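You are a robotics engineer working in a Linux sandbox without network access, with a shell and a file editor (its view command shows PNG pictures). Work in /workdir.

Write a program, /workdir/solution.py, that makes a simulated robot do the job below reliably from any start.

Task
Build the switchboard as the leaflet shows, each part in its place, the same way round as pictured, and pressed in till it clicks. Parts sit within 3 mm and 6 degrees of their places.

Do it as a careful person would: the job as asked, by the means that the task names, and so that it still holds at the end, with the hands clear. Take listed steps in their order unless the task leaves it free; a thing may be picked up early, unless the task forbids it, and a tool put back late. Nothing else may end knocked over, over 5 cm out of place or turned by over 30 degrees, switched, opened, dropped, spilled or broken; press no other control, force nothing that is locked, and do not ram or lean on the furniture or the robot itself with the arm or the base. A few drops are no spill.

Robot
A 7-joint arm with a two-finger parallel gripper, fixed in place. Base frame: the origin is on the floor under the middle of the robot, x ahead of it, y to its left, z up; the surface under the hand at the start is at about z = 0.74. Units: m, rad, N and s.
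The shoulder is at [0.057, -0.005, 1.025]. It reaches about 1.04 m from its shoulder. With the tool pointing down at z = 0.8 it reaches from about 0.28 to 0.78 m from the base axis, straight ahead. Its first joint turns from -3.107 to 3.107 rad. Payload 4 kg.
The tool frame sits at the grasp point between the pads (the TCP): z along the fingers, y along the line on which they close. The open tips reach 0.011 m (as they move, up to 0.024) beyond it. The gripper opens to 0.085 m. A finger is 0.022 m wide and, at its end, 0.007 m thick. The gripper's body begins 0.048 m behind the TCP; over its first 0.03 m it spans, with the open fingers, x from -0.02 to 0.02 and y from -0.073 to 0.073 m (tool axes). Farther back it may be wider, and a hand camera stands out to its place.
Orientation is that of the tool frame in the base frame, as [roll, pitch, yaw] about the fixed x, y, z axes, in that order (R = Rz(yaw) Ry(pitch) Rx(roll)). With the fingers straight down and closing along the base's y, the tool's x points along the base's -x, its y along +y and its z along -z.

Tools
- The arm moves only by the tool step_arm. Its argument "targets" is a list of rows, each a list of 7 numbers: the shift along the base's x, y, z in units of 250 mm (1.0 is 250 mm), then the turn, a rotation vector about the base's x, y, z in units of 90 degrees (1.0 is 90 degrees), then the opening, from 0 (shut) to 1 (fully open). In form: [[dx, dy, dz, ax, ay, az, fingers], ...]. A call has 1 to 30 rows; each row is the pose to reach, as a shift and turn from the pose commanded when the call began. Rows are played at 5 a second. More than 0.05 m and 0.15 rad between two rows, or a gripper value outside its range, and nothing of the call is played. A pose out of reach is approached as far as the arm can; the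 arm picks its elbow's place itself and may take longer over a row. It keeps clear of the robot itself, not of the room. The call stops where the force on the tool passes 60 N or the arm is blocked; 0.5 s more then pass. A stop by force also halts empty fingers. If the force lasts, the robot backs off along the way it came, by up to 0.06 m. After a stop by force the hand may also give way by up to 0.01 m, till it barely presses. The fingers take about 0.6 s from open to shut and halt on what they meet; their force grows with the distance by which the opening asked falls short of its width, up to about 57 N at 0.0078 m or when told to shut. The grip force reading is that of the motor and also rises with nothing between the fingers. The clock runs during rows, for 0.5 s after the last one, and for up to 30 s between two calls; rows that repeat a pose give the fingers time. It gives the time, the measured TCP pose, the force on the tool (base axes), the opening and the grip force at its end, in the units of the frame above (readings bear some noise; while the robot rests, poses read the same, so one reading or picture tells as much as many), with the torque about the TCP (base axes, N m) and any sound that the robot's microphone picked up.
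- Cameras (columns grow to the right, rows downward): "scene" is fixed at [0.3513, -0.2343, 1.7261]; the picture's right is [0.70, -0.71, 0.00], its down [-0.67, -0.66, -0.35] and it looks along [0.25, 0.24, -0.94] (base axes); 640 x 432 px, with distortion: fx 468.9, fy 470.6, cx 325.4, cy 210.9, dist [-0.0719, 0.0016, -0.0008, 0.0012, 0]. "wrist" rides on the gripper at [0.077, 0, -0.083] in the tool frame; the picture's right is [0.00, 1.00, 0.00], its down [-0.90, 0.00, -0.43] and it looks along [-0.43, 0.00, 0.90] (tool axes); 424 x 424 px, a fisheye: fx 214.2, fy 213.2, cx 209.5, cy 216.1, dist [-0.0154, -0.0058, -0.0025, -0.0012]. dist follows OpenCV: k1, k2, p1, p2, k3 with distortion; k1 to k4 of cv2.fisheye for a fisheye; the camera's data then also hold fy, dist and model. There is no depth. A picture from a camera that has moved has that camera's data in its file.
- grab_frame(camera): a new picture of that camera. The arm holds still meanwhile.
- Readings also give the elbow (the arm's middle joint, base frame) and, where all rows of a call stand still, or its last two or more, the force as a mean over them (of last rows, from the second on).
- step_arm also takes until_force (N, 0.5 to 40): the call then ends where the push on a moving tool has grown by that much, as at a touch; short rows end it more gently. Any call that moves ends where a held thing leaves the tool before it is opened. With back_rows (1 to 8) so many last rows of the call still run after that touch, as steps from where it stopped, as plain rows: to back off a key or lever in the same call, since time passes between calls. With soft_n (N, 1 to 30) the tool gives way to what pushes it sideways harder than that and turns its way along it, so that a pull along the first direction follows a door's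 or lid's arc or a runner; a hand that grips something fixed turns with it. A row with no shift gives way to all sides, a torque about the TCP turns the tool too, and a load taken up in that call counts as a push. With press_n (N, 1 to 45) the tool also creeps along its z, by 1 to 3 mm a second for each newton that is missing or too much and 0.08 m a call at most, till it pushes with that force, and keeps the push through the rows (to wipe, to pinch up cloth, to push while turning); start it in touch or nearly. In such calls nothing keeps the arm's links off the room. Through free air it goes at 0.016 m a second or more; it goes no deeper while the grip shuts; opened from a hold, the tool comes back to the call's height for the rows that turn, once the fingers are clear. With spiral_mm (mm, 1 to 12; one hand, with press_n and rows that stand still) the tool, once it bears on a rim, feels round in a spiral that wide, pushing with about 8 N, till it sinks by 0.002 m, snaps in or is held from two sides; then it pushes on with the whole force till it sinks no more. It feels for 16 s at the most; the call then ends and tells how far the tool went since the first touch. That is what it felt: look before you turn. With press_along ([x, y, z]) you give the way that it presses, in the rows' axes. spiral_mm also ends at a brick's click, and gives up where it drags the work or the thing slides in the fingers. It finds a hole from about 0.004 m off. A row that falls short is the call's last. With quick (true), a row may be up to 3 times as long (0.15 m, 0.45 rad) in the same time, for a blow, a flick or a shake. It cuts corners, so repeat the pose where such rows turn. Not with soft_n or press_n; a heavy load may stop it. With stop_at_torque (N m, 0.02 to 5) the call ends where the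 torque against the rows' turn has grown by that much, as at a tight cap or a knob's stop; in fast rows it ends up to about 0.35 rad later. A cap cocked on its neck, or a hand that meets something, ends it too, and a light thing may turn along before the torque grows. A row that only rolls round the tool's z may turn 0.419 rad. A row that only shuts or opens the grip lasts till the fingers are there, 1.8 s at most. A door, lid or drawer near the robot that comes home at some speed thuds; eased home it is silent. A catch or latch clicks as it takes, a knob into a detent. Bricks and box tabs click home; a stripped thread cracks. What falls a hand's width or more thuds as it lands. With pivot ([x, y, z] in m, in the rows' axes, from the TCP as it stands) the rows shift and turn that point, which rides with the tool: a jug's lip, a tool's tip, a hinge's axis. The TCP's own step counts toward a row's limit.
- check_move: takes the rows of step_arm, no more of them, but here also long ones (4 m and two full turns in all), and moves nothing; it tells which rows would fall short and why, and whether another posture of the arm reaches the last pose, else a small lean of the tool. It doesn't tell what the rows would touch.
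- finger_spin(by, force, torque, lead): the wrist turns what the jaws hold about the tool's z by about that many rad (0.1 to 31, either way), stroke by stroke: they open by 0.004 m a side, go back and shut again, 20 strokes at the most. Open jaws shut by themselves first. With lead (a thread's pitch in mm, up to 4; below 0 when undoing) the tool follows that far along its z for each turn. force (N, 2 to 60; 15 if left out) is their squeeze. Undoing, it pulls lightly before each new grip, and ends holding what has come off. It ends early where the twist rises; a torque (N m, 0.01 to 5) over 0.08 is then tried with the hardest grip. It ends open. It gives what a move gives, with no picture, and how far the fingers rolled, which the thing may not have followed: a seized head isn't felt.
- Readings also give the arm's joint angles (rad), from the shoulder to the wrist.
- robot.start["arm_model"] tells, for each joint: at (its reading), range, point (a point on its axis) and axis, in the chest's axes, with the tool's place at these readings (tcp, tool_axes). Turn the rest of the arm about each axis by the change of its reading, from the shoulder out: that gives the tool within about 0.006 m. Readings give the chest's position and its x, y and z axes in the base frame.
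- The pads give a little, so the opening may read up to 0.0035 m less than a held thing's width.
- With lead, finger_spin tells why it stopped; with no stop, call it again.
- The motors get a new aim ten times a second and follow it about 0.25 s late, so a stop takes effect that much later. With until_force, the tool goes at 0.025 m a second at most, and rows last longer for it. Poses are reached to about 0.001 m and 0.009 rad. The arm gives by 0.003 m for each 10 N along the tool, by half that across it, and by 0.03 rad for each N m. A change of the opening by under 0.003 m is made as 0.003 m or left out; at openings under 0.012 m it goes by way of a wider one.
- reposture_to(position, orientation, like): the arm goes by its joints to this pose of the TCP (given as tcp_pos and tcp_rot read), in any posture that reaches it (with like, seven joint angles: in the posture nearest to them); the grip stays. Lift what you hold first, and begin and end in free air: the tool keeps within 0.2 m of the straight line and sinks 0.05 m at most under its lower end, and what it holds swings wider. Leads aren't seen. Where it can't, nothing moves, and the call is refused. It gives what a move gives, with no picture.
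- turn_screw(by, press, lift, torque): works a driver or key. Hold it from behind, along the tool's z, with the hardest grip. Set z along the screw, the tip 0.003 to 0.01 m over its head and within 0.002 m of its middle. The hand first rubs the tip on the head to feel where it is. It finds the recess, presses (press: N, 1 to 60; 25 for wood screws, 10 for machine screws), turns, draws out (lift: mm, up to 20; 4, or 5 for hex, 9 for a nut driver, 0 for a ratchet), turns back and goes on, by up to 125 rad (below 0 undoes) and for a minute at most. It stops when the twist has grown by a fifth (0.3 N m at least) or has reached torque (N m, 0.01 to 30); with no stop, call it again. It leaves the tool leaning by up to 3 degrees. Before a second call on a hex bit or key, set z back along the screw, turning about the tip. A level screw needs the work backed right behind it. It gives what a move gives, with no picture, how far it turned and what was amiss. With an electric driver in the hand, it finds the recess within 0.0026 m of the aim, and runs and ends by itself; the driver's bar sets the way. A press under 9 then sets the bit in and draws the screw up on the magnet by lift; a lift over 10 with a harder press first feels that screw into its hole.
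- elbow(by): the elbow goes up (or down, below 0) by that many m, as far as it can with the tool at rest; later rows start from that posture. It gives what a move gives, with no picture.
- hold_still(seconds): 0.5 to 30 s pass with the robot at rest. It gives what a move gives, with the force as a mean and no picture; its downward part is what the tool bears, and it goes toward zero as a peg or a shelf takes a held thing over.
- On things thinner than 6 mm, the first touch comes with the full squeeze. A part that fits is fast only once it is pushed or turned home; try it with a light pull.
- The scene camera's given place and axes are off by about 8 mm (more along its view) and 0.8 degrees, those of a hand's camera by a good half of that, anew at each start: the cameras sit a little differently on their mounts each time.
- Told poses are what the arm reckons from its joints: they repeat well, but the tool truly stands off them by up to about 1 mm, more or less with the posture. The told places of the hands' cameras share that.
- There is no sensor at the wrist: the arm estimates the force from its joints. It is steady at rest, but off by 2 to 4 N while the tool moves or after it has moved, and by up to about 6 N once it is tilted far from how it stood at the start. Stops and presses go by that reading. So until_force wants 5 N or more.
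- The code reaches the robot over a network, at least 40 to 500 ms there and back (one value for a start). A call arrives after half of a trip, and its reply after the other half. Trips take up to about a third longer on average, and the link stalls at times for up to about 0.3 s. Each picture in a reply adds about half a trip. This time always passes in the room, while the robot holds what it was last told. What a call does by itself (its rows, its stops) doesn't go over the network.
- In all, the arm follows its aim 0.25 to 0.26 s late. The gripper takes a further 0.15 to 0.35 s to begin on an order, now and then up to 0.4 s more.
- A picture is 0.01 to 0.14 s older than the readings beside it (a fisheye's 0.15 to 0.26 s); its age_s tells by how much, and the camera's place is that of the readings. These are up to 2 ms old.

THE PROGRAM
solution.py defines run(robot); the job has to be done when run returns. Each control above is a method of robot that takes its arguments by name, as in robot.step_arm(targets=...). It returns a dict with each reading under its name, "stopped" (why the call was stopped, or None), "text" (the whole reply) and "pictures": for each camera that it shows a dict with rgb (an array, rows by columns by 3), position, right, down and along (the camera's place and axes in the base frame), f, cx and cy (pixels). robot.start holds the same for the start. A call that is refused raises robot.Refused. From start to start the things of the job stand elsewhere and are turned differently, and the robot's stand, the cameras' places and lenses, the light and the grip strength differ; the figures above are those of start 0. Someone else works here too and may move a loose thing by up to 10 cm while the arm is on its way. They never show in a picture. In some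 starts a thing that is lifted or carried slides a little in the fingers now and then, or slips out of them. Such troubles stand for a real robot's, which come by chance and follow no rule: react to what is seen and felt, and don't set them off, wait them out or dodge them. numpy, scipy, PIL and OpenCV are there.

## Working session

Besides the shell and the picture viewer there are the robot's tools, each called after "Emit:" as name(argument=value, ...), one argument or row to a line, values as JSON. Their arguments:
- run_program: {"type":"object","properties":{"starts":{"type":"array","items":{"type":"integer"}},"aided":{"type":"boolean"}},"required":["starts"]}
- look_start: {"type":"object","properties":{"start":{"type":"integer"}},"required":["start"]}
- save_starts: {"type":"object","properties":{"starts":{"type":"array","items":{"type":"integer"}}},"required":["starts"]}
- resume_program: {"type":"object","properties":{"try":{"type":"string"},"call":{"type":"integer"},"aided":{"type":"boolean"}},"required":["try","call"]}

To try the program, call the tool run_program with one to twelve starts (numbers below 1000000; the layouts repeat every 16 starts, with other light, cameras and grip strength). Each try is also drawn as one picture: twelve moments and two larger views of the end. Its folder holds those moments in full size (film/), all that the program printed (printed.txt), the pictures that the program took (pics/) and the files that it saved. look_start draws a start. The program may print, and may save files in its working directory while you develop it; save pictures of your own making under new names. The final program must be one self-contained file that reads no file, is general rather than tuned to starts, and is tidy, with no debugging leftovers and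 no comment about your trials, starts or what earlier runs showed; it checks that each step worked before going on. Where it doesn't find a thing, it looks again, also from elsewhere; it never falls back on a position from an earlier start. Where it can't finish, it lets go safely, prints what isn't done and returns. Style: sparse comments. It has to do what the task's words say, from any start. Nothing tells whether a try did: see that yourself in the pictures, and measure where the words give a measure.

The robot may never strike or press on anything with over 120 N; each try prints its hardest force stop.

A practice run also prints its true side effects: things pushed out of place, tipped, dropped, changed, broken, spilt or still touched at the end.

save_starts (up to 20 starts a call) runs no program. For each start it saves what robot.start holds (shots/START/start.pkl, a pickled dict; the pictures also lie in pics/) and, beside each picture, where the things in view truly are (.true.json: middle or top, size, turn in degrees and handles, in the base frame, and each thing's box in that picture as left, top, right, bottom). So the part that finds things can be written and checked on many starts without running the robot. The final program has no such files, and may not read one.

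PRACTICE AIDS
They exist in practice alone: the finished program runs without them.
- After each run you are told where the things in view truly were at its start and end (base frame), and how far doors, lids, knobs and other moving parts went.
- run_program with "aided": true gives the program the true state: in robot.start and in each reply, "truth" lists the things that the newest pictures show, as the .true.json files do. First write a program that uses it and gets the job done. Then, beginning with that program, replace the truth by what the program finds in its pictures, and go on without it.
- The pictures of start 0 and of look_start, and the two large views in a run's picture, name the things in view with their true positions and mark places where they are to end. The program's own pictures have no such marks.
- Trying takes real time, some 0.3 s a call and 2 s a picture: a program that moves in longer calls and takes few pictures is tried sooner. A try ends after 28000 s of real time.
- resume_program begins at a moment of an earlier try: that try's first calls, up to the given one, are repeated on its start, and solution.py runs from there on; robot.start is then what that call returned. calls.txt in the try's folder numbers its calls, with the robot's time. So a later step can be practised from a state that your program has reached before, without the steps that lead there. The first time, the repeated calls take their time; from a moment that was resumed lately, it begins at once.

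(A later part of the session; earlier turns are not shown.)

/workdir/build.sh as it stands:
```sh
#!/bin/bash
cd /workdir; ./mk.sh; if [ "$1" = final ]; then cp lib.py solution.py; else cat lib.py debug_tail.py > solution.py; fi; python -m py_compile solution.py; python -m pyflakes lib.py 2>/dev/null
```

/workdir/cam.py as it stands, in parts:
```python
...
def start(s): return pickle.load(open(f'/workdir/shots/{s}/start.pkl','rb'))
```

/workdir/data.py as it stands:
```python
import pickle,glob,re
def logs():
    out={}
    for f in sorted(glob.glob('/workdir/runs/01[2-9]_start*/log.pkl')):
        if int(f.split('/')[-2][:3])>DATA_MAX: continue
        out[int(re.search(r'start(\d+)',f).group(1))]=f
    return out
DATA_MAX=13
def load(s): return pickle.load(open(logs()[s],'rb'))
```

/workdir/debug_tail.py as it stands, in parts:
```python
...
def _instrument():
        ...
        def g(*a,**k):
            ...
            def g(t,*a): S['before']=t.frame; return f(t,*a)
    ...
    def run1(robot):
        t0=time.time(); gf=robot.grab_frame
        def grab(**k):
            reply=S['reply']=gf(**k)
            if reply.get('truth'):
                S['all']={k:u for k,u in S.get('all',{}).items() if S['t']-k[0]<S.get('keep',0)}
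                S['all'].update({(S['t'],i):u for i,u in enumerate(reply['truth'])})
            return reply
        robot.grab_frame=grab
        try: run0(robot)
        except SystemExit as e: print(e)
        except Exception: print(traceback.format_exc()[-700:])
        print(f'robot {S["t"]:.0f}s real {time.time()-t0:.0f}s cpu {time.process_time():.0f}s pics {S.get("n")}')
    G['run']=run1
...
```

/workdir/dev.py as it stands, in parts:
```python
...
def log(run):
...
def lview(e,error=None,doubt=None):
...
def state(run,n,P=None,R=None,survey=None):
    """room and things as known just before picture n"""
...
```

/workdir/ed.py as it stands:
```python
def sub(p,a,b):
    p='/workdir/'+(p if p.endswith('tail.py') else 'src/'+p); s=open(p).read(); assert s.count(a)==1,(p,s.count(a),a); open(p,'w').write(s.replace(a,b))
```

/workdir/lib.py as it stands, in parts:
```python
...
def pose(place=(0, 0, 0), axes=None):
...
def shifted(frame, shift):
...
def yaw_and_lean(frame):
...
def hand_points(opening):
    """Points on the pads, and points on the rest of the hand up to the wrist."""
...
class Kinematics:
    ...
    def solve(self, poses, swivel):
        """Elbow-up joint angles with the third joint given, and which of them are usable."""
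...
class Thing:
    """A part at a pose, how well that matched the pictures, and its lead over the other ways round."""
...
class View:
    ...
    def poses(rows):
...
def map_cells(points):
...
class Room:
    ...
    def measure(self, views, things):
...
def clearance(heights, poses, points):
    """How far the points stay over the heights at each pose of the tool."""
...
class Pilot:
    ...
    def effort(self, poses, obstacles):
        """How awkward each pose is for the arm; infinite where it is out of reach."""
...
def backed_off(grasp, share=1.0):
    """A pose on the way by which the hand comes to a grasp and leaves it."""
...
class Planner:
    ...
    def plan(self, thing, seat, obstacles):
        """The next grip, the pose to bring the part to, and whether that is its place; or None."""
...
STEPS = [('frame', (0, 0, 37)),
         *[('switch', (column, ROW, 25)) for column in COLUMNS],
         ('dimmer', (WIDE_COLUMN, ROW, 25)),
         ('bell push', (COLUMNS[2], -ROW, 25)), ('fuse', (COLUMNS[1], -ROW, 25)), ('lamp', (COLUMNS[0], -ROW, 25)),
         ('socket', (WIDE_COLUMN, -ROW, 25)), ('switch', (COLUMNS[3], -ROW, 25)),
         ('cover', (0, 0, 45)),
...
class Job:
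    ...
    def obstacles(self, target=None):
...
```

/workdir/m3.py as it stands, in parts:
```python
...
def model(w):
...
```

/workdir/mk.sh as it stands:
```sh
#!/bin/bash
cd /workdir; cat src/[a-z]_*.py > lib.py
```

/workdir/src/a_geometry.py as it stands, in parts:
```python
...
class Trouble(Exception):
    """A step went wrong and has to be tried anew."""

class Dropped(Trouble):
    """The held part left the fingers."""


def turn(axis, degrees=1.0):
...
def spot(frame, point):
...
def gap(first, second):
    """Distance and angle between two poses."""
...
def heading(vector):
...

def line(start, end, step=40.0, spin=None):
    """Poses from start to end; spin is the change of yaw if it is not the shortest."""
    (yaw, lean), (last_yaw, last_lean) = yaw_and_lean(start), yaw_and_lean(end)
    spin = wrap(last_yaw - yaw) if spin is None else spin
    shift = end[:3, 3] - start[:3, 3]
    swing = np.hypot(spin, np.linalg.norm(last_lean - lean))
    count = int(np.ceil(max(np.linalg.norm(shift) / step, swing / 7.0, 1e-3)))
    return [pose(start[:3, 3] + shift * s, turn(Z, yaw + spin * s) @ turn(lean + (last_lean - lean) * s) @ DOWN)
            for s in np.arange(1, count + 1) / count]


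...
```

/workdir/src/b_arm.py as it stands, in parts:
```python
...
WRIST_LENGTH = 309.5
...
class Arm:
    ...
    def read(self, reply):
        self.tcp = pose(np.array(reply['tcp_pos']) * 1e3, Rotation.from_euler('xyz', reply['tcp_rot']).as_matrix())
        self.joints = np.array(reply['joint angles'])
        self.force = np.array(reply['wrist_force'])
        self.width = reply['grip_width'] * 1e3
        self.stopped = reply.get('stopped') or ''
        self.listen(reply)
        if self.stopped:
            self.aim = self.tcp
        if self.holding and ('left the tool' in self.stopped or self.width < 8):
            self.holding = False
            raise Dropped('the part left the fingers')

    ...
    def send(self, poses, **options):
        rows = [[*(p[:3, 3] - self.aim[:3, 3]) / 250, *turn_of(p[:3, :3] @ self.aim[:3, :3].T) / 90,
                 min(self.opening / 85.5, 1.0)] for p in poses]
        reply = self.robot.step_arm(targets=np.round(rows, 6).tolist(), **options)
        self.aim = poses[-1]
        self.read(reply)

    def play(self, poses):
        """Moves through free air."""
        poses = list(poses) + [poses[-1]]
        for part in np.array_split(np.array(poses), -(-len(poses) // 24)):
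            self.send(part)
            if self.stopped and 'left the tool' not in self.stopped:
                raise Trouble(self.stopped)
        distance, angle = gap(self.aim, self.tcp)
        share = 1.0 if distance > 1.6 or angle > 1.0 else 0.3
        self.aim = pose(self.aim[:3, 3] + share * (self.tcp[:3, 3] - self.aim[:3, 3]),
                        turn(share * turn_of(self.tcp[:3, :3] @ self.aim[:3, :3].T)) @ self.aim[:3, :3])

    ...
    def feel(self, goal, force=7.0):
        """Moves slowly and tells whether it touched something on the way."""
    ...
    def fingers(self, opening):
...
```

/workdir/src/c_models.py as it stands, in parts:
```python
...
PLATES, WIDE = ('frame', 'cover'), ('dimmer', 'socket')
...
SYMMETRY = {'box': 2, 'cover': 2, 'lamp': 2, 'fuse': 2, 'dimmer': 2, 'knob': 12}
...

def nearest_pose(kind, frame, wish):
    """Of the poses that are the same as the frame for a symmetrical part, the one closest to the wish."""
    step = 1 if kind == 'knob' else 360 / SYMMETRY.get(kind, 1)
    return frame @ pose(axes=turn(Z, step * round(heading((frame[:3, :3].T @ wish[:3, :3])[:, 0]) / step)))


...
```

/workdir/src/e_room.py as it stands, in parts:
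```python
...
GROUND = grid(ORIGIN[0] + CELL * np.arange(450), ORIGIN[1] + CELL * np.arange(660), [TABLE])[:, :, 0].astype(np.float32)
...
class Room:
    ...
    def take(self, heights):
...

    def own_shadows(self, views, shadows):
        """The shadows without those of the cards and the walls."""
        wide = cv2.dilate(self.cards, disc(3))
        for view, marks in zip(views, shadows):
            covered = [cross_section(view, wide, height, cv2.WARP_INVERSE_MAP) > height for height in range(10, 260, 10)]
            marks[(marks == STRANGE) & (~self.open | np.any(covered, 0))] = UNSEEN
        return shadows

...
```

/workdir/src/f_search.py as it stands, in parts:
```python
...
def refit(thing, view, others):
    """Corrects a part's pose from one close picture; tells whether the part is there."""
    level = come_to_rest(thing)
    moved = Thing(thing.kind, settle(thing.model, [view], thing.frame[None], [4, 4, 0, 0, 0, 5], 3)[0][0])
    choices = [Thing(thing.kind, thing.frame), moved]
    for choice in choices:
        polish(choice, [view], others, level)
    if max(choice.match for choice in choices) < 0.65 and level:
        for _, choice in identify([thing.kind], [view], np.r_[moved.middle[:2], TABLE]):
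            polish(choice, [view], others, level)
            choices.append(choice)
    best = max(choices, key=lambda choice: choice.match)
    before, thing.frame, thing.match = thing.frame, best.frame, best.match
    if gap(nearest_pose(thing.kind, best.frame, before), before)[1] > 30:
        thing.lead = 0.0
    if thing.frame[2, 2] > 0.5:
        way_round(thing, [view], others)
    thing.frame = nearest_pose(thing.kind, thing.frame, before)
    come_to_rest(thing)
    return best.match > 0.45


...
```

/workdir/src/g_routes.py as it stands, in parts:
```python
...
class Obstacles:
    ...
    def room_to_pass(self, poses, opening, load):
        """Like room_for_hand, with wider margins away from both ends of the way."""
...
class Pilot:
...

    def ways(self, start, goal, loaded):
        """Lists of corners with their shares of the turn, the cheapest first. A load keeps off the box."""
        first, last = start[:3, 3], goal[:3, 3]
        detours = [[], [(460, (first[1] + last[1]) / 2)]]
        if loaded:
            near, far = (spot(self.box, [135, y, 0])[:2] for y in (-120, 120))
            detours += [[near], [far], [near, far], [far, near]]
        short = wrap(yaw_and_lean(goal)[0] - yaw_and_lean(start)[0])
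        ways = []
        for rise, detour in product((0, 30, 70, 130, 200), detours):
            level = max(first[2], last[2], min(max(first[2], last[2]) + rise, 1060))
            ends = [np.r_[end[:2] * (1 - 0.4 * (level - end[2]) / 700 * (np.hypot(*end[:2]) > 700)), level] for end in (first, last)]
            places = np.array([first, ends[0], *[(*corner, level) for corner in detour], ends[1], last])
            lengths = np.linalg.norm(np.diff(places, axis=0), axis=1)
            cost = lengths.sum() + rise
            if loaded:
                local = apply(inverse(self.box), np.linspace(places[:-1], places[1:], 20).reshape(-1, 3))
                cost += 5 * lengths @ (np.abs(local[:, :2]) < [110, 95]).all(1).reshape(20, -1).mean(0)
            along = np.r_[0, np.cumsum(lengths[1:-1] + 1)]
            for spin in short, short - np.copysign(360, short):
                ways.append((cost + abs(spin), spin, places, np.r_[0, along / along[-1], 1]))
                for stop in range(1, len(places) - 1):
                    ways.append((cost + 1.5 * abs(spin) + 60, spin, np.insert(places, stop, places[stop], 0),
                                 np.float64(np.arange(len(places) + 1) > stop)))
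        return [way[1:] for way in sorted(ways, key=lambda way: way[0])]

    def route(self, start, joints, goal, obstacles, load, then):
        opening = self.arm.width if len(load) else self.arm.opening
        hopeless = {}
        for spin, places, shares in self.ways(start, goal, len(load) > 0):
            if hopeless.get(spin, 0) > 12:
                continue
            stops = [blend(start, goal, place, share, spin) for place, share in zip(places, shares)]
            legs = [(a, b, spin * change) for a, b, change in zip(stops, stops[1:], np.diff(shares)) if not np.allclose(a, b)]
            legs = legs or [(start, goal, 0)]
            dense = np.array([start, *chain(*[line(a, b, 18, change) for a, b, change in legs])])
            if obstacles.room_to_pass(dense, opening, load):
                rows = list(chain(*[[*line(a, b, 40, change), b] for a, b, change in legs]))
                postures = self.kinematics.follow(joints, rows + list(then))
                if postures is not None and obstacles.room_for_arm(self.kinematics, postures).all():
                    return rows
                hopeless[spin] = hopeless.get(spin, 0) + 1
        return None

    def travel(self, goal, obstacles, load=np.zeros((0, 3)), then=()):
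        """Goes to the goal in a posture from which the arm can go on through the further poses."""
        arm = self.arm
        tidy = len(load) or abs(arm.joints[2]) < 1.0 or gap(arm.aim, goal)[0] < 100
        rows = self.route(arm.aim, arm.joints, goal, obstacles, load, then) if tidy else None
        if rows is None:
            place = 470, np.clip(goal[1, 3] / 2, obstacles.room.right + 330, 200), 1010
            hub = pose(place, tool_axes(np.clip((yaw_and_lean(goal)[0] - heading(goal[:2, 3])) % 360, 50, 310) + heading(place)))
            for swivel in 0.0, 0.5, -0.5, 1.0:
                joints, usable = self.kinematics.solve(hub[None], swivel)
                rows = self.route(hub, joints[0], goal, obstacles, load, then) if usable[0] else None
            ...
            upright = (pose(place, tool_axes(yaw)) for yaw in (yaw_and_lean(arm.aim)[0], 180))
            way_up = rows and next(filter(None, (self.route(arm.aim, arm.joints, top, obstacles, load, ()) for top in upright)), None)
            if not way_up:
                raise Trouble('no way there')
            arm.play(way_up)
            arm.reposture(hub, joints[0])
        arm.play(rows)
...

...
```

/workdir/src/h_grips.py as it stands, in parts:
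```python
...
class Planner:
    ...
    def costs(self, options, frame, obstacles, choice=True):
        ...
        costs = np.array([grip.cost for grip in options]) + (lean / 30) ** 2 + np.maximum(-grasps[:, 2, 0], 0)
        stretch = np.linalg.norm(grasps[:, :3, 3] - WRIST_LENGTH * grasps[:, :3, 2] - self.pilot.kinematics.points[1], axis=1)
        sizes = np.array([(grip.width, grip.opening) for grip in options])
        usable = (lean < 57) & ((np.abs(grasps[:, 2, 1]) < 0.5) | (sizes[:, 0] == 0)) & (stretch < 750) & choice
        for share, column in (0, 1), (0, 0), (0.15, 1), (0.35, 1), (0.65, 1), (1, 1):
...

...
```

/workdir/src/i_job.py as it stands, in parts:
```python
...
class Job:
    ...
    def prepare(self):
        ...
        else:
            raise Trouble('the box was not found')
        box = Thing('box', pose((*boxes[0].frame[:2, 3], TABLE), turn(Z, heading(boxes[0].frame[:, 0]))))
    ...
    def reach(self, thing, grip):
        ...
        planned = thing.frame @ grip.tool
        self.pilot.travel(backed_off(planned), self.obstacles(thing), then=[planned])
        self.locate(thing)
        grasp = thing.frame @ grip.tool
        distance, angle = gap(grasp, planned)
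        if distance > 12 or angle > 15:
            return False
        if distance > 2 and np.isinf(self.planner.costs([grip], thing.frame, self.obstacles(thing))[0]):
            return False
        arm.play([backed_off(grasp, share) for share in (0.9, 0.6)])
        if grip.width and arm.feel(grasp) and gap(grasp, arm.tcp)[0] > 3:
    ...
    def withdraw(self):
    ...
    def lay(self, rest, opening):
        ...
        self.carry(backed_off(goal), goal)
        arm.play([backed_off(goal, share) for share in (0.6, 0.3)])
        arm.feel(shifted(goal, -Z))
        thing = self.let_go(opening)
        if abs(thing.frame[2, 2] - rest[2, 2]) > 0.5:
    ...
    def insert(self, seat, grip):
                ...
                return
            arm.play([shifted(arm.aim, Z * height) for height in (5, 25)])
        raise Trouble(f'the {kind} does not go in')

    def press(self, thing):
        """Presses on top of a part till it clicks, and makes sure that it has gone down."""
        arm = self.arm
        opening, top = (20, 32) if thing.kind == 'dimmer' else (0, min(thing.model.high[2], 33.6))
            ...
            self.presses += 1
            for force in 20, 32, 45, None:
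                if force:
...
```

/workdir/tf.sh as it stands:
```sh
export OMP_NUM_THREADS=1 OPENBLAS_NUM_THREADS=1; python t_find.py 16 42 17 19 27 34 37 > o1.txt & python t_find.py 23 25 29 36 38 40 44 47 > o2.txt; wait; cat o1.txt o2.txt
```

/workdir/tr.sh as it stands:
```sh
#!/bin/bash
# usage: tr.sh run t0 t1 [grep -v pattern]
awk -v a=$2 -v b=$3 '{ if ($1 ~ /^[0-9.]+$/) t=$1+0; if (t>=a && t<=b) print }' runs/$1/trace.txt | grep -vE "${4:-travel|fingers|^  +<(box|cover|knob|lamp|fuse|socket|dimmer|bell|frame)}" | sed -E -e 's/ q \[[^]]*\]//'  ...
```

```bash
cd /workdir; time bash tf.sh; cat >> dev.py <<'E'
def jobat(run,s,n,P=None,R=None,survey=range(16)):
    import cam
    if P is None: P,R=log(run)
    room,things,V=state(run,n,P,R); 
    first=[r for r in R][0]; 
    if survey!=range(16): V=[lview(P[i]) for i in survey]; r=[r for r in R if r['n']>max(survey)]; first=r[0] if r else R[-1]
    room.measure(V,[Thing(k,f) for k,f in first['others']]+[Thing(first['kind'],first['before'])])
    class Rb: pass
    rob=Rb(); rob.start=cam.start(s); job=Job(rob); job.room=room; job.pilot.box=things[0].frame
    job.board=things[:1]; job.loose=things[1:]
    job.arm.tcp=job.arm.aim=P[n]['tcp']; job.arm.joints=P[n]['joints']
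    return job
E
cat > t_r.py <<'E'
from dev import *
job=jobat('017_start19',19,102)
t=[t for t in job.loose if t.kind=='fuse'][0]
ob=job.obstacles(t); g,rest,fin=job.planner.plan(t,job.board[0].frame@pose(STEPS[7][1]),ob)
G=t.frame@g.tool; print(G[:3,3],yaw_and_lean(G)); B=backed_off(G); print(B[:3,3])
print(job.pilot.effort(np.array([G,B]),ob))
pads,rest=hand_points(58)
for dz in range(0,200,15):
    p=shifted(B,Z*dz)[None]; print(dz,clearance(ob.close,p,np.vstack([pads,rest])),clearance(ob.wide,p,np.vstack([pads,rest])),job.pilot.kinematics.solve(p,0.0))
E
python t_r.py
```

```text
16 t 2 1 11 box [(0.88, 0)] 91 81 87 85 85 80 80 80 77 77 71 71 57 MISS []
42 t 1 1 10 box [(0.91, 1)] 91 82 90 87 86 82 82 [dimmer [709 175] 81 tilt 1 yaw -140 ~fan dimmer module 1 0 130.0] 81 80 77 72 71 MISS [('fan dimmer module', [0.711, 0.175, 0.761])]
17 t 2 1 12 box [(0.87, 0)] 82 82 82 81 78 77 77 76 75 73 72 69 66 [socket [582 444] 47 tilt 0 yaw -89] MISS []
19 t 1 1 10 box [(0.93, 0)] 94 93 90 88 88 86 86 84 82 82 82 75 68 MISS []
27 t 1 1 11 box [(0.93, 0)] 93 80 92 90 88 86 86 85 83 83 81 81 74 MISS []
34 t 1 1 10 box [(0.79, 4)] 87 78 81 81 80 80 77 74 74 73 71 58 56 MISS []
37 t 1 1 11 box [(0.83, 0)] 85 80 78 74 73 73 72 69 65 64 64 60 51 MISS []
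23 t 1 1 11 box [(0.88, 0)] 91 73 85 83 83 82 77 77 75 75 71 58 53 [socket [582 444] 46 tilt 0 yaw -89] [socket [525 443] 38 tilt 0 yaw -180] MISS []
25 t 1 1 10 box [(0.91, 0)] 92 85 88 87 86 85 83 83 81 81 78 70 67 MISS []
29 t 2 1 11 box [(0.93, 0)] 91 91 87 84 84 82 81 81 80 80 74 73 71 [socket [583 444] 49 tilt 1 yaw -90] [dimmer [505 504] 43 tilt 0 yaw 180] MISS []
36 t 2 1 10 box [(0.9, 0)] 87 87 84 82 82 81 78 77 76 75 75 74 58 MISS []
38 t 1 2 11 box [(0.9, 0)] 90 88 [dimmer [ 709 -244] 86 tilt 1 yaw 177 ~fan dimmer module 1 0 87.0] 84 82 81 79 78 78 78 77 76 70 [socket [582 444] 46 tilt 1 yaw -89] MISS [('fan dimmer module', [0.71, -0.245, 0.761])]
40 t 1 1 11 box [(0.92, 0)] 92 90 88 87 86 86 86 84 82 81 79 70 68 MISS []
44 t 1 1 10 box [(0.92, 1)] 86 87 90 89 85 85 83 82 82 82 80 78 73 MISS []
47 t 1 1 9 box [(0.9, 0)] 92 92 88 88 87 87 87 86 84 84 83 82 72 MISS []
[715.85 268.55 768.2 ] (np.float64(-114.36569949749479), array([0. , 5.7, 0. ]))
[714.82 266.29 838.07]
[0.   0.19]
0 [77.67] [18.23] (array([[ 0.35,  1.11,  0.  ,  0.67, -0.07,  1.29,  0.81]]), array([ True]))
15 [92.67] [33.23] (array([[ 0.35,  1.1 ,  0.  ,  0.64, -0.07,  1.33,  0.81]]), array([ True]))
30 [107.67] [48.23] (array([[ 0.35,  1.09,  0.  ,  0.62, -0.07,  1.36,  0.8 ]]), array([ True]))
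45 [122.67] [63.23] (array([[ 0.35,  1.08,  0.  ,  0.58, -0.07,  1.4 ,  0.8 ]]), array([ True]))
60 [137.67] [78.23] (array([[ 0.35,  1.08,  0.  ,  0.55, -0.07,  1.45,  0.8 ]]), array([ True]))
75 [152.67] [93.23] (array([[ 0.35,  1.08,  0.  ,  0.5 , -0.07,  1.49,  0.8 ]]), array([ True]))
90 [167.67] [108.23] (array([[ 0.35,  1.08,  0.  ,  0.45, -0.07,  1.54,  0.79]]), array([ True]))
105 [182.67] [123.23] (array([[ 0.35,  1.08,  0.  ,  0.39, -0.07,  1.59,  0.79]]), array([ True]))
120 [197.67] [138.23] (array([[ 0.35,  1.1 ,  0.  ,  0.32, -0.07,  1.66,  0.78]]), array([ True]))
135 [212.67] [153.23] (array([[ 0.35,  1.12,  0.  ,  0.21, -0.07,  1.74,  0.78]]), array([False]))
150 [227.67] [168.23] (array([[ 0.35,  1.16,  0.  ,  0.2 , -0.07,  1.72,  0.78]]), array([False]))
165 [242.67] [183.23] (array([[ 0.35,  1.18,  0.  ,  0.2 , -0.07,  1.69,  0.78]]), array([False]))
180 [257.67] [198.23] (array([[ 0.35,  1.25,  0.  ,  0.2 , -0.07,  1.62,  0.79]]), array([False]))
195 [272.67] [213.23] (array([[ 0.35,  1.31,  0.  ,  0.2 , -0.07,  1.56,  0.79]]), array([False]))
real	1m55.193s
user	3m34.874s
sys	0m0.943s
```

```bash
cd /workdir; ./tr.sh 017_start23 850 875 xxx; ./tr.sh 017_start34 604 616 xxx; ./tr.sh 017_start34 1085 1130 | tail -12 | cut -c1-200
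```

```text
 850.4 feel [610.3,55.1,821.6 y90] -> False tcp [610.6,55.1,822.2 y90] F [2, 0, 6] w 20 clicks 0 
 853 push 20 tcp [610.6,55,822 y90] F [2, 0, 19] w 20 clicks 0 
 855.7 push 32 tcp [610.8,55.2,821.8 y90] F [1, 1, 32] w 20.4 clicks 0 
 858.8 ## heard: snap
 858.8 push 45 tcp [609.6,55.2,819.9 y90] F [0, 1, 46] w 23.6 clicks 1 
 860.1 ## stopped stopped in row 3: the held thing left the tool; the commanded pose is now the measured one
 860.1 choose bell push [538.4,112.2,765.4 y-90] -> <bell push [698.8, -155.8, 757.5] yaw -93 m 0.68> <grip y w44.3 o58.3 c0.0> [538.4,112.2,765.4 y-90] True 
 860.1 pick <bell push [698.8, -155.8, 757.5] yaw -93 m 0.68> <grip y w44.3 o58.3 c0.0>
 862.2 fingers 58.3 tcp [600.8,54.4,847.9 y90 l2,0] F [1, 1, 0] w 58.4 clicks 0 
 865.1 travel [698.8,-155.8,853 y87] tcp [699.1,-155.9,852.8 y87] F [1, 1, 2] w 58.4 clicks 0 
 865.1 refit -> True <bell push [698.5, -155, 757.5] yaw -96 m 0.71> pic 82 TRUE d [0.5, -1, -0.5] yaw -94 tilt 0 {0: 1.45, 180: 0.99} 
 869.7 feel [698.5,-155,783 y84] -> False tcp [698.3,-154.9,782.6 y85] F [1, 1, 3] w 58.4 clicks 0 
 869.7 refit -> True <bell push [698.1, -154.9, 757.5] yaw -94 m 0.68> pic 83 TRUE d [0.9, -1.1, -0.5] yaw -94 tilt 0 {0: 1.43, 180: 1.05} 
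 872.6 fingers 0 tcp [698.8,-155.2,783.3 y85] F [1, 1, 2] w 44.4 clicks 0 
 874.2 insert [538.4,112.2,765.4 y-90] <grip y w44.3 o58.3 c0.0>
 605 travel [422,202,853 y-135] tcp [422.1,202.2,852.9 y-135] F [0, 1, -2] w 58 clicks 0 
 605 refit -> True <dimmer [421.9, 202.1, 761] yaw -135 m 0.91> pic 62 TRUE d [0.1, 0.9, 0] yaw -135 tilt 0 {0: 1.17, 90: 1.09} 
 609.4 feel [421.9,202.1,783 y-135] -> False tcp [421.7,202,782.2 y-135] F [0, 0, 0] w 58 clicks 0 
 609.4 refit -> True <dimmer [421.6, 201.9, 761] yaw -136 m 0.62> pic 63 TRUE d [0.4, 1.1, 0] yaw -135 tilt 0 {0: 0.92, 90: 0.82} 
 612.1 fingers 0 tcp [421.7,202.2,782.7 y-135] F [0, 0, 0] w 44.5 clicks 0 
 613.5 ## stopped stopped in row 4: the held thing left the tool; the commanded pose is now the measured one
 613.5 pick !! Dropped the part left the fingers
 613.5 put_down 
 615.2 fingers 39.800000000000004 tcp [421.2,201.9,853 y-135] F [-1, 1, 0] w 39.2 clicks 0 
 615.2 search 
1109.8 pick <socket [423.1, 204.1, 761.2] up[0, -0.99, 0.16] yaw -90 m 0.80> <grip x w44.3 o58.3 c1.0>
1113.4 refit -> True <socket [422.7, 204.1, 761.8] up[1, 0, 0.07] yaw -180 m 0.72> pic 123 TRUE d [-0.7, -0.1, 0.2] yaw -180 tilt 85 {0: 1.81, 90: 1.88, 180: 1.81, 270: 1.88} 
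1113.4 choose socket [539,155.1,765.2 y-90] -> <socket [422.7, 204.1, 761.8] up[1, 0, 0.07] yaw -180 m 0.72> <grip y w44.3 o58.3 c0.0> [422,204,740 y135] False 
1113.4 pick <socket [422.7, 204.1, 761.8] up[1, 0, 0.07] yaw -180 m 0.72> <grip y w44.3 o58.3 c0.0>
1118.2 refit -> True <socket [423, 204.1, 761.8] up[-1, 0, 0.07] yaw 0 m 0.74> pic 124 TRUE d [-1, -0.1, 0.2] yaw -180 tilt 85 {0: 1.5, 90: 1.48, 180: 1.51, 270: 1.45} 
1118.2 choose socket [539,155.1,765.2 y-90] -> <socket [423, 204.1, 761.8] up[-1, 0, 0.07] yaw 0 m 0.74> <grip y w44.3 o58.3 c0.0> [422,204,740 y-45] False 
1118.2 pick <socket [423, 204.1, 761.8] up[-1, 0, 0.07] yaw 0 m 0.74> <grip y w44.3 o58.3 c0.0>
1122.2 refit -> True <socket [423.1, 203.7, 761.8] up[-1, 0, 0.07] yaw 1 m 0.75> pic 125 TRUE d [-1.1, 0.3, 0.2] yaw -180 tilt 85 {0: 1.53, 90: 1.48, 180: 1.52, 270: 1.51} 
1126.4 feel [441.1,203.8,773.9 y1 l-0,36] -> False tcp [440.7,203.6,773.7 y1 l-0,36] F [-1, 1, 3] w 58.3 clicks 0 
1126.4 refit -> True <socket [422.9, 203.8, 761.2] up[0, -0.99, 0.16] yaw -90 m 0.75> pic 126 TRUE d [-0.9, 0.2, 0.8] yaw -180 tilt 85 {0: 1.57, 90: 1.67, 180: 1.57, 270: 1.68} 
1128.4 choose socket [539,155.1,765.2 y-90] -> <socket [422.9, 203.8, 761.2] up[0, -0.99, 0.16] yaw -90 m 0.75> <grip x w44.3 o58.3 c1.0> [422,204,740 y-135] False 
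1128.4 pick <socket [422.9, 203.8, 761.2] up[0, -0.99, 0.16] yaw -90 m 0.75> <grip x w44.3 o58.3 c1.0>
```

```bash
cd /workdir; python - <<'E'
from ed import sub
sub('a_geometry.py','''class Dropped(Trouble):
    """The held part left the fingers."""
''','''class NoWay(Trouble):
    """No free way leads to a pose."""
''')
sub('b_arm.py',"raise Dropped(","raise Trouble(")
sub('b_arm.py',"""        reply = self.robot.step_arm(targets=np.round(rows, 6).tolist(), **options)
        self.aim = poses[-1]
""","""        try:
            reply = self.robot.step_arm(targets=np.round(rows, 6).tolist(), **options)
        except self.robot.Refused as refusal:
            raise Trouble(refusal) from refusal
        self.aim = poses[-1]
""")
sub('b_arm.py',"""        poses = list(poses) + [poses[-1]]
        for part in np.array_split(np.array(poses), -(-len(poses) // 24)):
            self.send(part)
            if self.stopped and 'left the tool' not in self.stopped:
                raise Trouble(self.stopped)
""","""        rows = [row for a, b in zip([self.aim, *poses], [*poses, poses[-1]]) for row in line(a, b, 45, swing=7.5)]
        for part in np.array_split(np.array(rows), -(-len(rows) // 24)):
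            self.send(part)
            if 'left the tool' in self.stopped:
                self.send([self.aim] + line(self.aim, part[-1])[:29])
            if self.stopped:
                raise Trouble(self.stopped)
""")
sub('a_geometry.py',"""def line(start, end, step=40.0, spin=None):""","""def line(start, end, step=40.0, spin=None, swing=7.0):""")
sub('a_geometry.py',"""    swing = np.hypot(spin, np.linalg.norm(last_lean - lean))
    count = int(np.ceil(max(np.linalg.norm(shift) / step, swing / 7.0, 1e-3)))
""","""    angle = np.hypot(spin, np.linalg.norm(last_lean - lean))
    count = int(np.ceil(max(np.linalg.norm(shift) / step, angle / swing, 1e-3)))
""")
sub('c_models.py','''def nearest_pose(kind, frame, wish):
    """Of the poses that are the same as the frame for a symmetrical part, the one closest to the wish."""
    step = 1 if kind == 'knob' else 360 / SYMMETRY.get(kind, 1)
''','''def nearest_pose(kind, frame, wish, step=None):
    """The frame, turned towards the wish in steps that leave the part the same, or in these."""
    step = 1 if kind == 'knob' else step or 360 / SYMMETRY.get(kind, 1)
''')
sub('f_search.py',"""    before, thing.frame, thing.match = thing.frame, best.frame, best.match
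    if gap(nearest_pose(thing.kind, best.frame, before), before)[1] > 30:
        thing.lead = 0.0
    if thing.frame[2, 2] > 0.5:
""","""    before, thing.match = thing.frame, best.match
    thing.frame = nearest_pose(thing.kind, best.frame, before, 90 if thing.kind in WIDE else 180)
    if gap(thing.frame, before)[1] > 30:
        thing.lead = 0.0
    if thing.frame[2, 2] > 0.5:
""")
sub('g_routes.py','''    def ways(self, start, goal, loaded):
        """Lists of corners with their shares of the turn, the cheapest first. A load keeps off the box."""
        first, last = start[:3, 3], goal[:3, 3]
''','''    def stretch(self, poses):
        """How far the wrist is from the shoulder."""
        return np.linalg.norm(poses[..., :3, 3] - WRIST_LENGTH * poses[..., :3, 2] - self.kinematics.points[1], axis=-1)

    def way_up(self, end, level, free):
        """A place at this level that is in reach and has a free way to the pose; or None."""
        rise = level - end[2, 3]
        for inwards, sideways in product((0, 0.25, 0.5, 1), (0, 0.4, -0.4)):
            top = shifted(end, turn(Z, heading(end[:2, 3])) @ [-inwards, sideways, 1] * rise)
            if rise < 1 or self.stretch(top) < max(712, self.stretch(end)) and free(np.array([end, *line(end, top, 18)])):
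                return top[:3, 3]
        return None

    def ways(self, start, goal, loaded, free):
        """Lists of corners with their shares of the turn, the cheapest first. A load keeps off the box."""
        first, last = start[:3, 3], goal[:3, 3]
        lowest = max(first[2], last[2])
        levels = {max(lowest, min(lowest + rise, 1060)) for rise in (0, 30, 60, 90, 130, 200)}
        tops = {level: [self.way_up(end, level, free) for end in (start, goal)] for level in levels}
''')
sub('g_routes.py',"""        for rise, detour in product((0, 30, 70, 130, 200), detours):
            level = max(first[2], last[2], min(max(first[2], last[2]) + rise, 1060))
            ends = [np.r_[end[:2] * (1 - 0.4 * (level - end[2]) / 700 * (np.hypot(*end[:2]) > 700)), level] for end in (first, last)]
            places = np.array([first, ends[0], *[(*corner, level) for corner in detour], ends[1], last])
            lengths = np.linalg.norm(np.diff(places, axis=0), axis=1)
            cost = lengths.sum() + rise
""","""        for (level, ends), detour in product(tops.items(), detours):
            if any(end is None for end in ends):
                continue
            places = np.array([first, ends[0], *[(*corner, level) for corner in detour], ends[1], last])
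            lengths = np.linalg.norm(np.diff(places, axis=0), axis=1)
            cost = lengths.sum() + level
""")
sub('g_routes.py',"""        opening = self.arm.width if len(load) else self.arm.opening
        hopeless = {}
        for spin, places, shares in self.ways(start, goal, len(load) > 0):
""","""        def free(poses):
            return obstacles.room_to_pass(poses, self.arm.width if len(load) else self.arm.opening, load)

        hopeless = {}
        for spin, places, shares in self.ways(start, goal, len(load) > 0, free):
""")
sub('g_routes.py',"""            dense = np.array([start, *chain(*[line(a, b, 18, change) for a, b, change in legs])])
            if obstacles.room_to_pass(dense, opening, load):
""","""            if free(np.array([start, *chain(*[line(a, b, 18, change) for a, b, change in legs])])):
""")
sub('g_routes.py',"""            way_up = rows and next(""","""            lift = rows and next(""")
sub('g_routes.py',"""            if not way_up:
                raise Trouble('no way there')
            arm.play(way_up)
""","""            if not lift:
                raise NoWay('no way there')
            arm.play(lift)
""")
sub('h_grips.py',"""        stretch = np.linalg.norm(grasps[:, :3, 3] - WRIST_LENGTH * grasps[:, :3, 2] - self.pilot.kinematics.points[1], axis=1)
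""","")
sub('h_grips.py',"& (stretch < 750) & choice","& (self.pilot.stretch(grasps) < 750) & choice")
sub('i_job.py',"""        self.pilot.travel(backed_off(planned), self.obstacles(thing), then=[planned])
""","""        try:
            self.pilot.travel(backed_off(planned), self.obstacles(thing), then=[planned])
        except NoWay:
            self.planner.failed.append(planned)
            return False
""")
sub('i_job.py',"for force in 20, 32, 45, None:","for force in 20, 30, 38, 45, None:")
sub('i_job.py',"""            arm.play([shifted(arm.aim, Z * height) for height in (5, 25)])
        raise""","""            arm.play([shifted(arm.aim, Z * height) for height in (5, 25)])
            if kind == 'dimmer' and attempt > 0:
                # Its cap is square but its body is not.
                self.in_hand, self.held.lead = self.in_hand @ pose(axes=turn(Z, 90)), 0.04
                break
        raise""")
sub('i_job.py',"""        arm.play([backed_off(goal, share) for share in (0.6, 0.3)])
        arm.feel(shifted(goal, -Z))
""","""        arm.play([backed_off(goal, 0.6)])
        if arm.feel(shifted(goal, -Z)) and arm.tcp[2, 3] > goal[2, 3] + 12:
            self.room.avoid(spot(rest, self.held.model.middle))
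            self.withdraw()
            raise Trouble('something is in the way on the table')
""")
sub('e_room.py',"""    def own_shadows(""","""    def avoid(self, place):
        self.take(np.maximum(self.heights, 40 * (np.linalg.norm(GROUND[..., :2] - place[:2], axis=2) < 45)))

    def own_shadows(""")
sub('i_job.py',"        arm.play([backed_off(grasp, share) for share in (0.9, 0.6)])","        arm.play([backed_off(grasp, share) for share in (0.9, 0.6)])")
E
./build.sh; cat >> t_r.py <<'E'
job.arm.opening=58.3; t0=time.time()
rows=job.pilot.route(job.arm.aim,job.arm.joints,B,ob,np.zeros((0,3)),[G]); print(rows and np.array(rows)[:,:3,3].round().tolist(),time.time()-t0)
E
python t_r.py | tail -1
```

```text
None 0.10669970512390137
```

```bash
cd /workdir; cat >> t_r.py <<'E'
free=lambda poses: ob.room_to_pass(poses,58.3,np.zeros((0,3)))
for L in 855,885,915,945,985,1055: print(L,job.pilot.way_up(job.arm.aim,L,free),job.pilot.way_up(B,L,free))
h=ob.heights; im=cv2.applyColorMap(np.uint8(np.sqrt(np.clip(h/200,0,1))*255),cv2.COLORMAP_VIRIDIS); i,j=map_cells(B[:3,3]); cv2.circle(im,(int(j),int(i)),3,(0,0,255),-1)
cv2.imwrite('v/a.png',im[::-1,::-1])
print(job.pilot.stretch(B))
E
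python t_r.py | tail -8
```

```text
None 0.11115336418151855
855 [539.3 111.1 855. ] [714.82 266.29 855.  ]
885 [539.3 111.1 885. ] [714.82 266.29 885.  ]
915 [539.3 111.1 915. ] None
945 [539.3 111.1 945. ] None
985 [539.3 111.1 985. ] None
1055 [ 539.3  111.1 1055. ] None
700.424873565683
```

View /workdir/v/a.png

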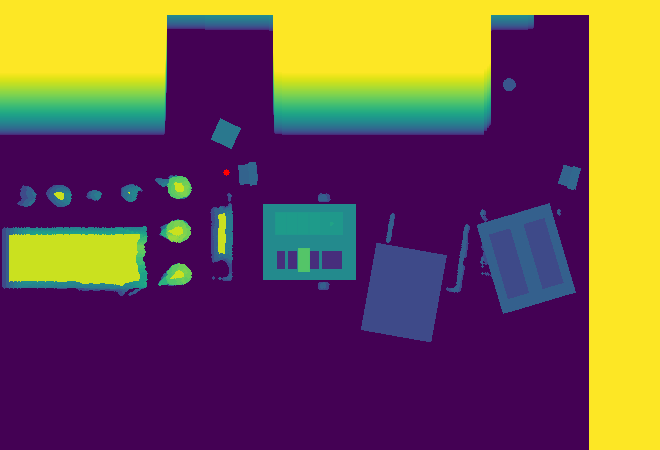

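```bash
cd /workdir; python - <<'E'
from ed import sub
sub('g_routes.py',"max(712, self.stretch(end))","max(728, self.stretch(end))")
sub('g_routes.py',"(0, 30, 60, 90, 130, 200)","(0, 25, 50, 75, 100, 140, 200)")
E
./build.sh;  python t_r.py | tail -8 | cut -c1-600
```

```text
[[539.0, 111.0, 880.0], [539.0, 111.0, 906.0], [539.0, 111.0, 906.0], [547.0, 118.0, 906.0], [555.0, 125.0, 906.0], [562.0, 131.0, 906.0], [570.0, 138.0, 906.0], [577.0, 145.0, 906.0], [585.0, 152.0, 906.0], [593.0, 158.0, 906.0], [600.0, 165.0, 906.0], [608.0, 172.0, 906.0], [616.0, 179.0, 906.0], [623.0, 185.0, 906.0], [631.0, 192.0, 906.0], [639.0, 199.0, 906.0], [646.0, 206.0, 906.0], [654.0, 212.0, 906.0], [661.0, 219.0, 906.0], [669.0, 226.0, 906.0], [677.0, 233.0, 906.0], [684.0, 239.0, 906.0], [692.0, 246.0, 906.0], [700.0, 253.0, 906.0], [707.0, 260.0, 906.0], [715.0, 266.0, 906.0], [
855 [539.3 111.1 855. ] [714.82 266.29 855.  ]
885 [539.3 111.1 885. ] [714.82 266.29 885.  ]
915 [539.3 111.1 915. ] [714.82 266.29 915.  ]
945 [539.3 111.1 945. ] [714.82 266.29 945.  ]
985 [539.3 111.1 985. ] None
1055 [ 539.3  111.1 1055. ] None
700.424873565683
```

```bash
cd /workdir; python - <<'E'
from ed import sub
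sub('debug_tail.py',"MAXS=4","MAXS=6")
sub('debug_tail.py',"""pics {S.get("n")}')""","""pics {S.get("n")} rss {__import__("resource").getrusage(0).ru_maxrss//1000}')""")
E
./build.sh
```

```text
(no output)
```

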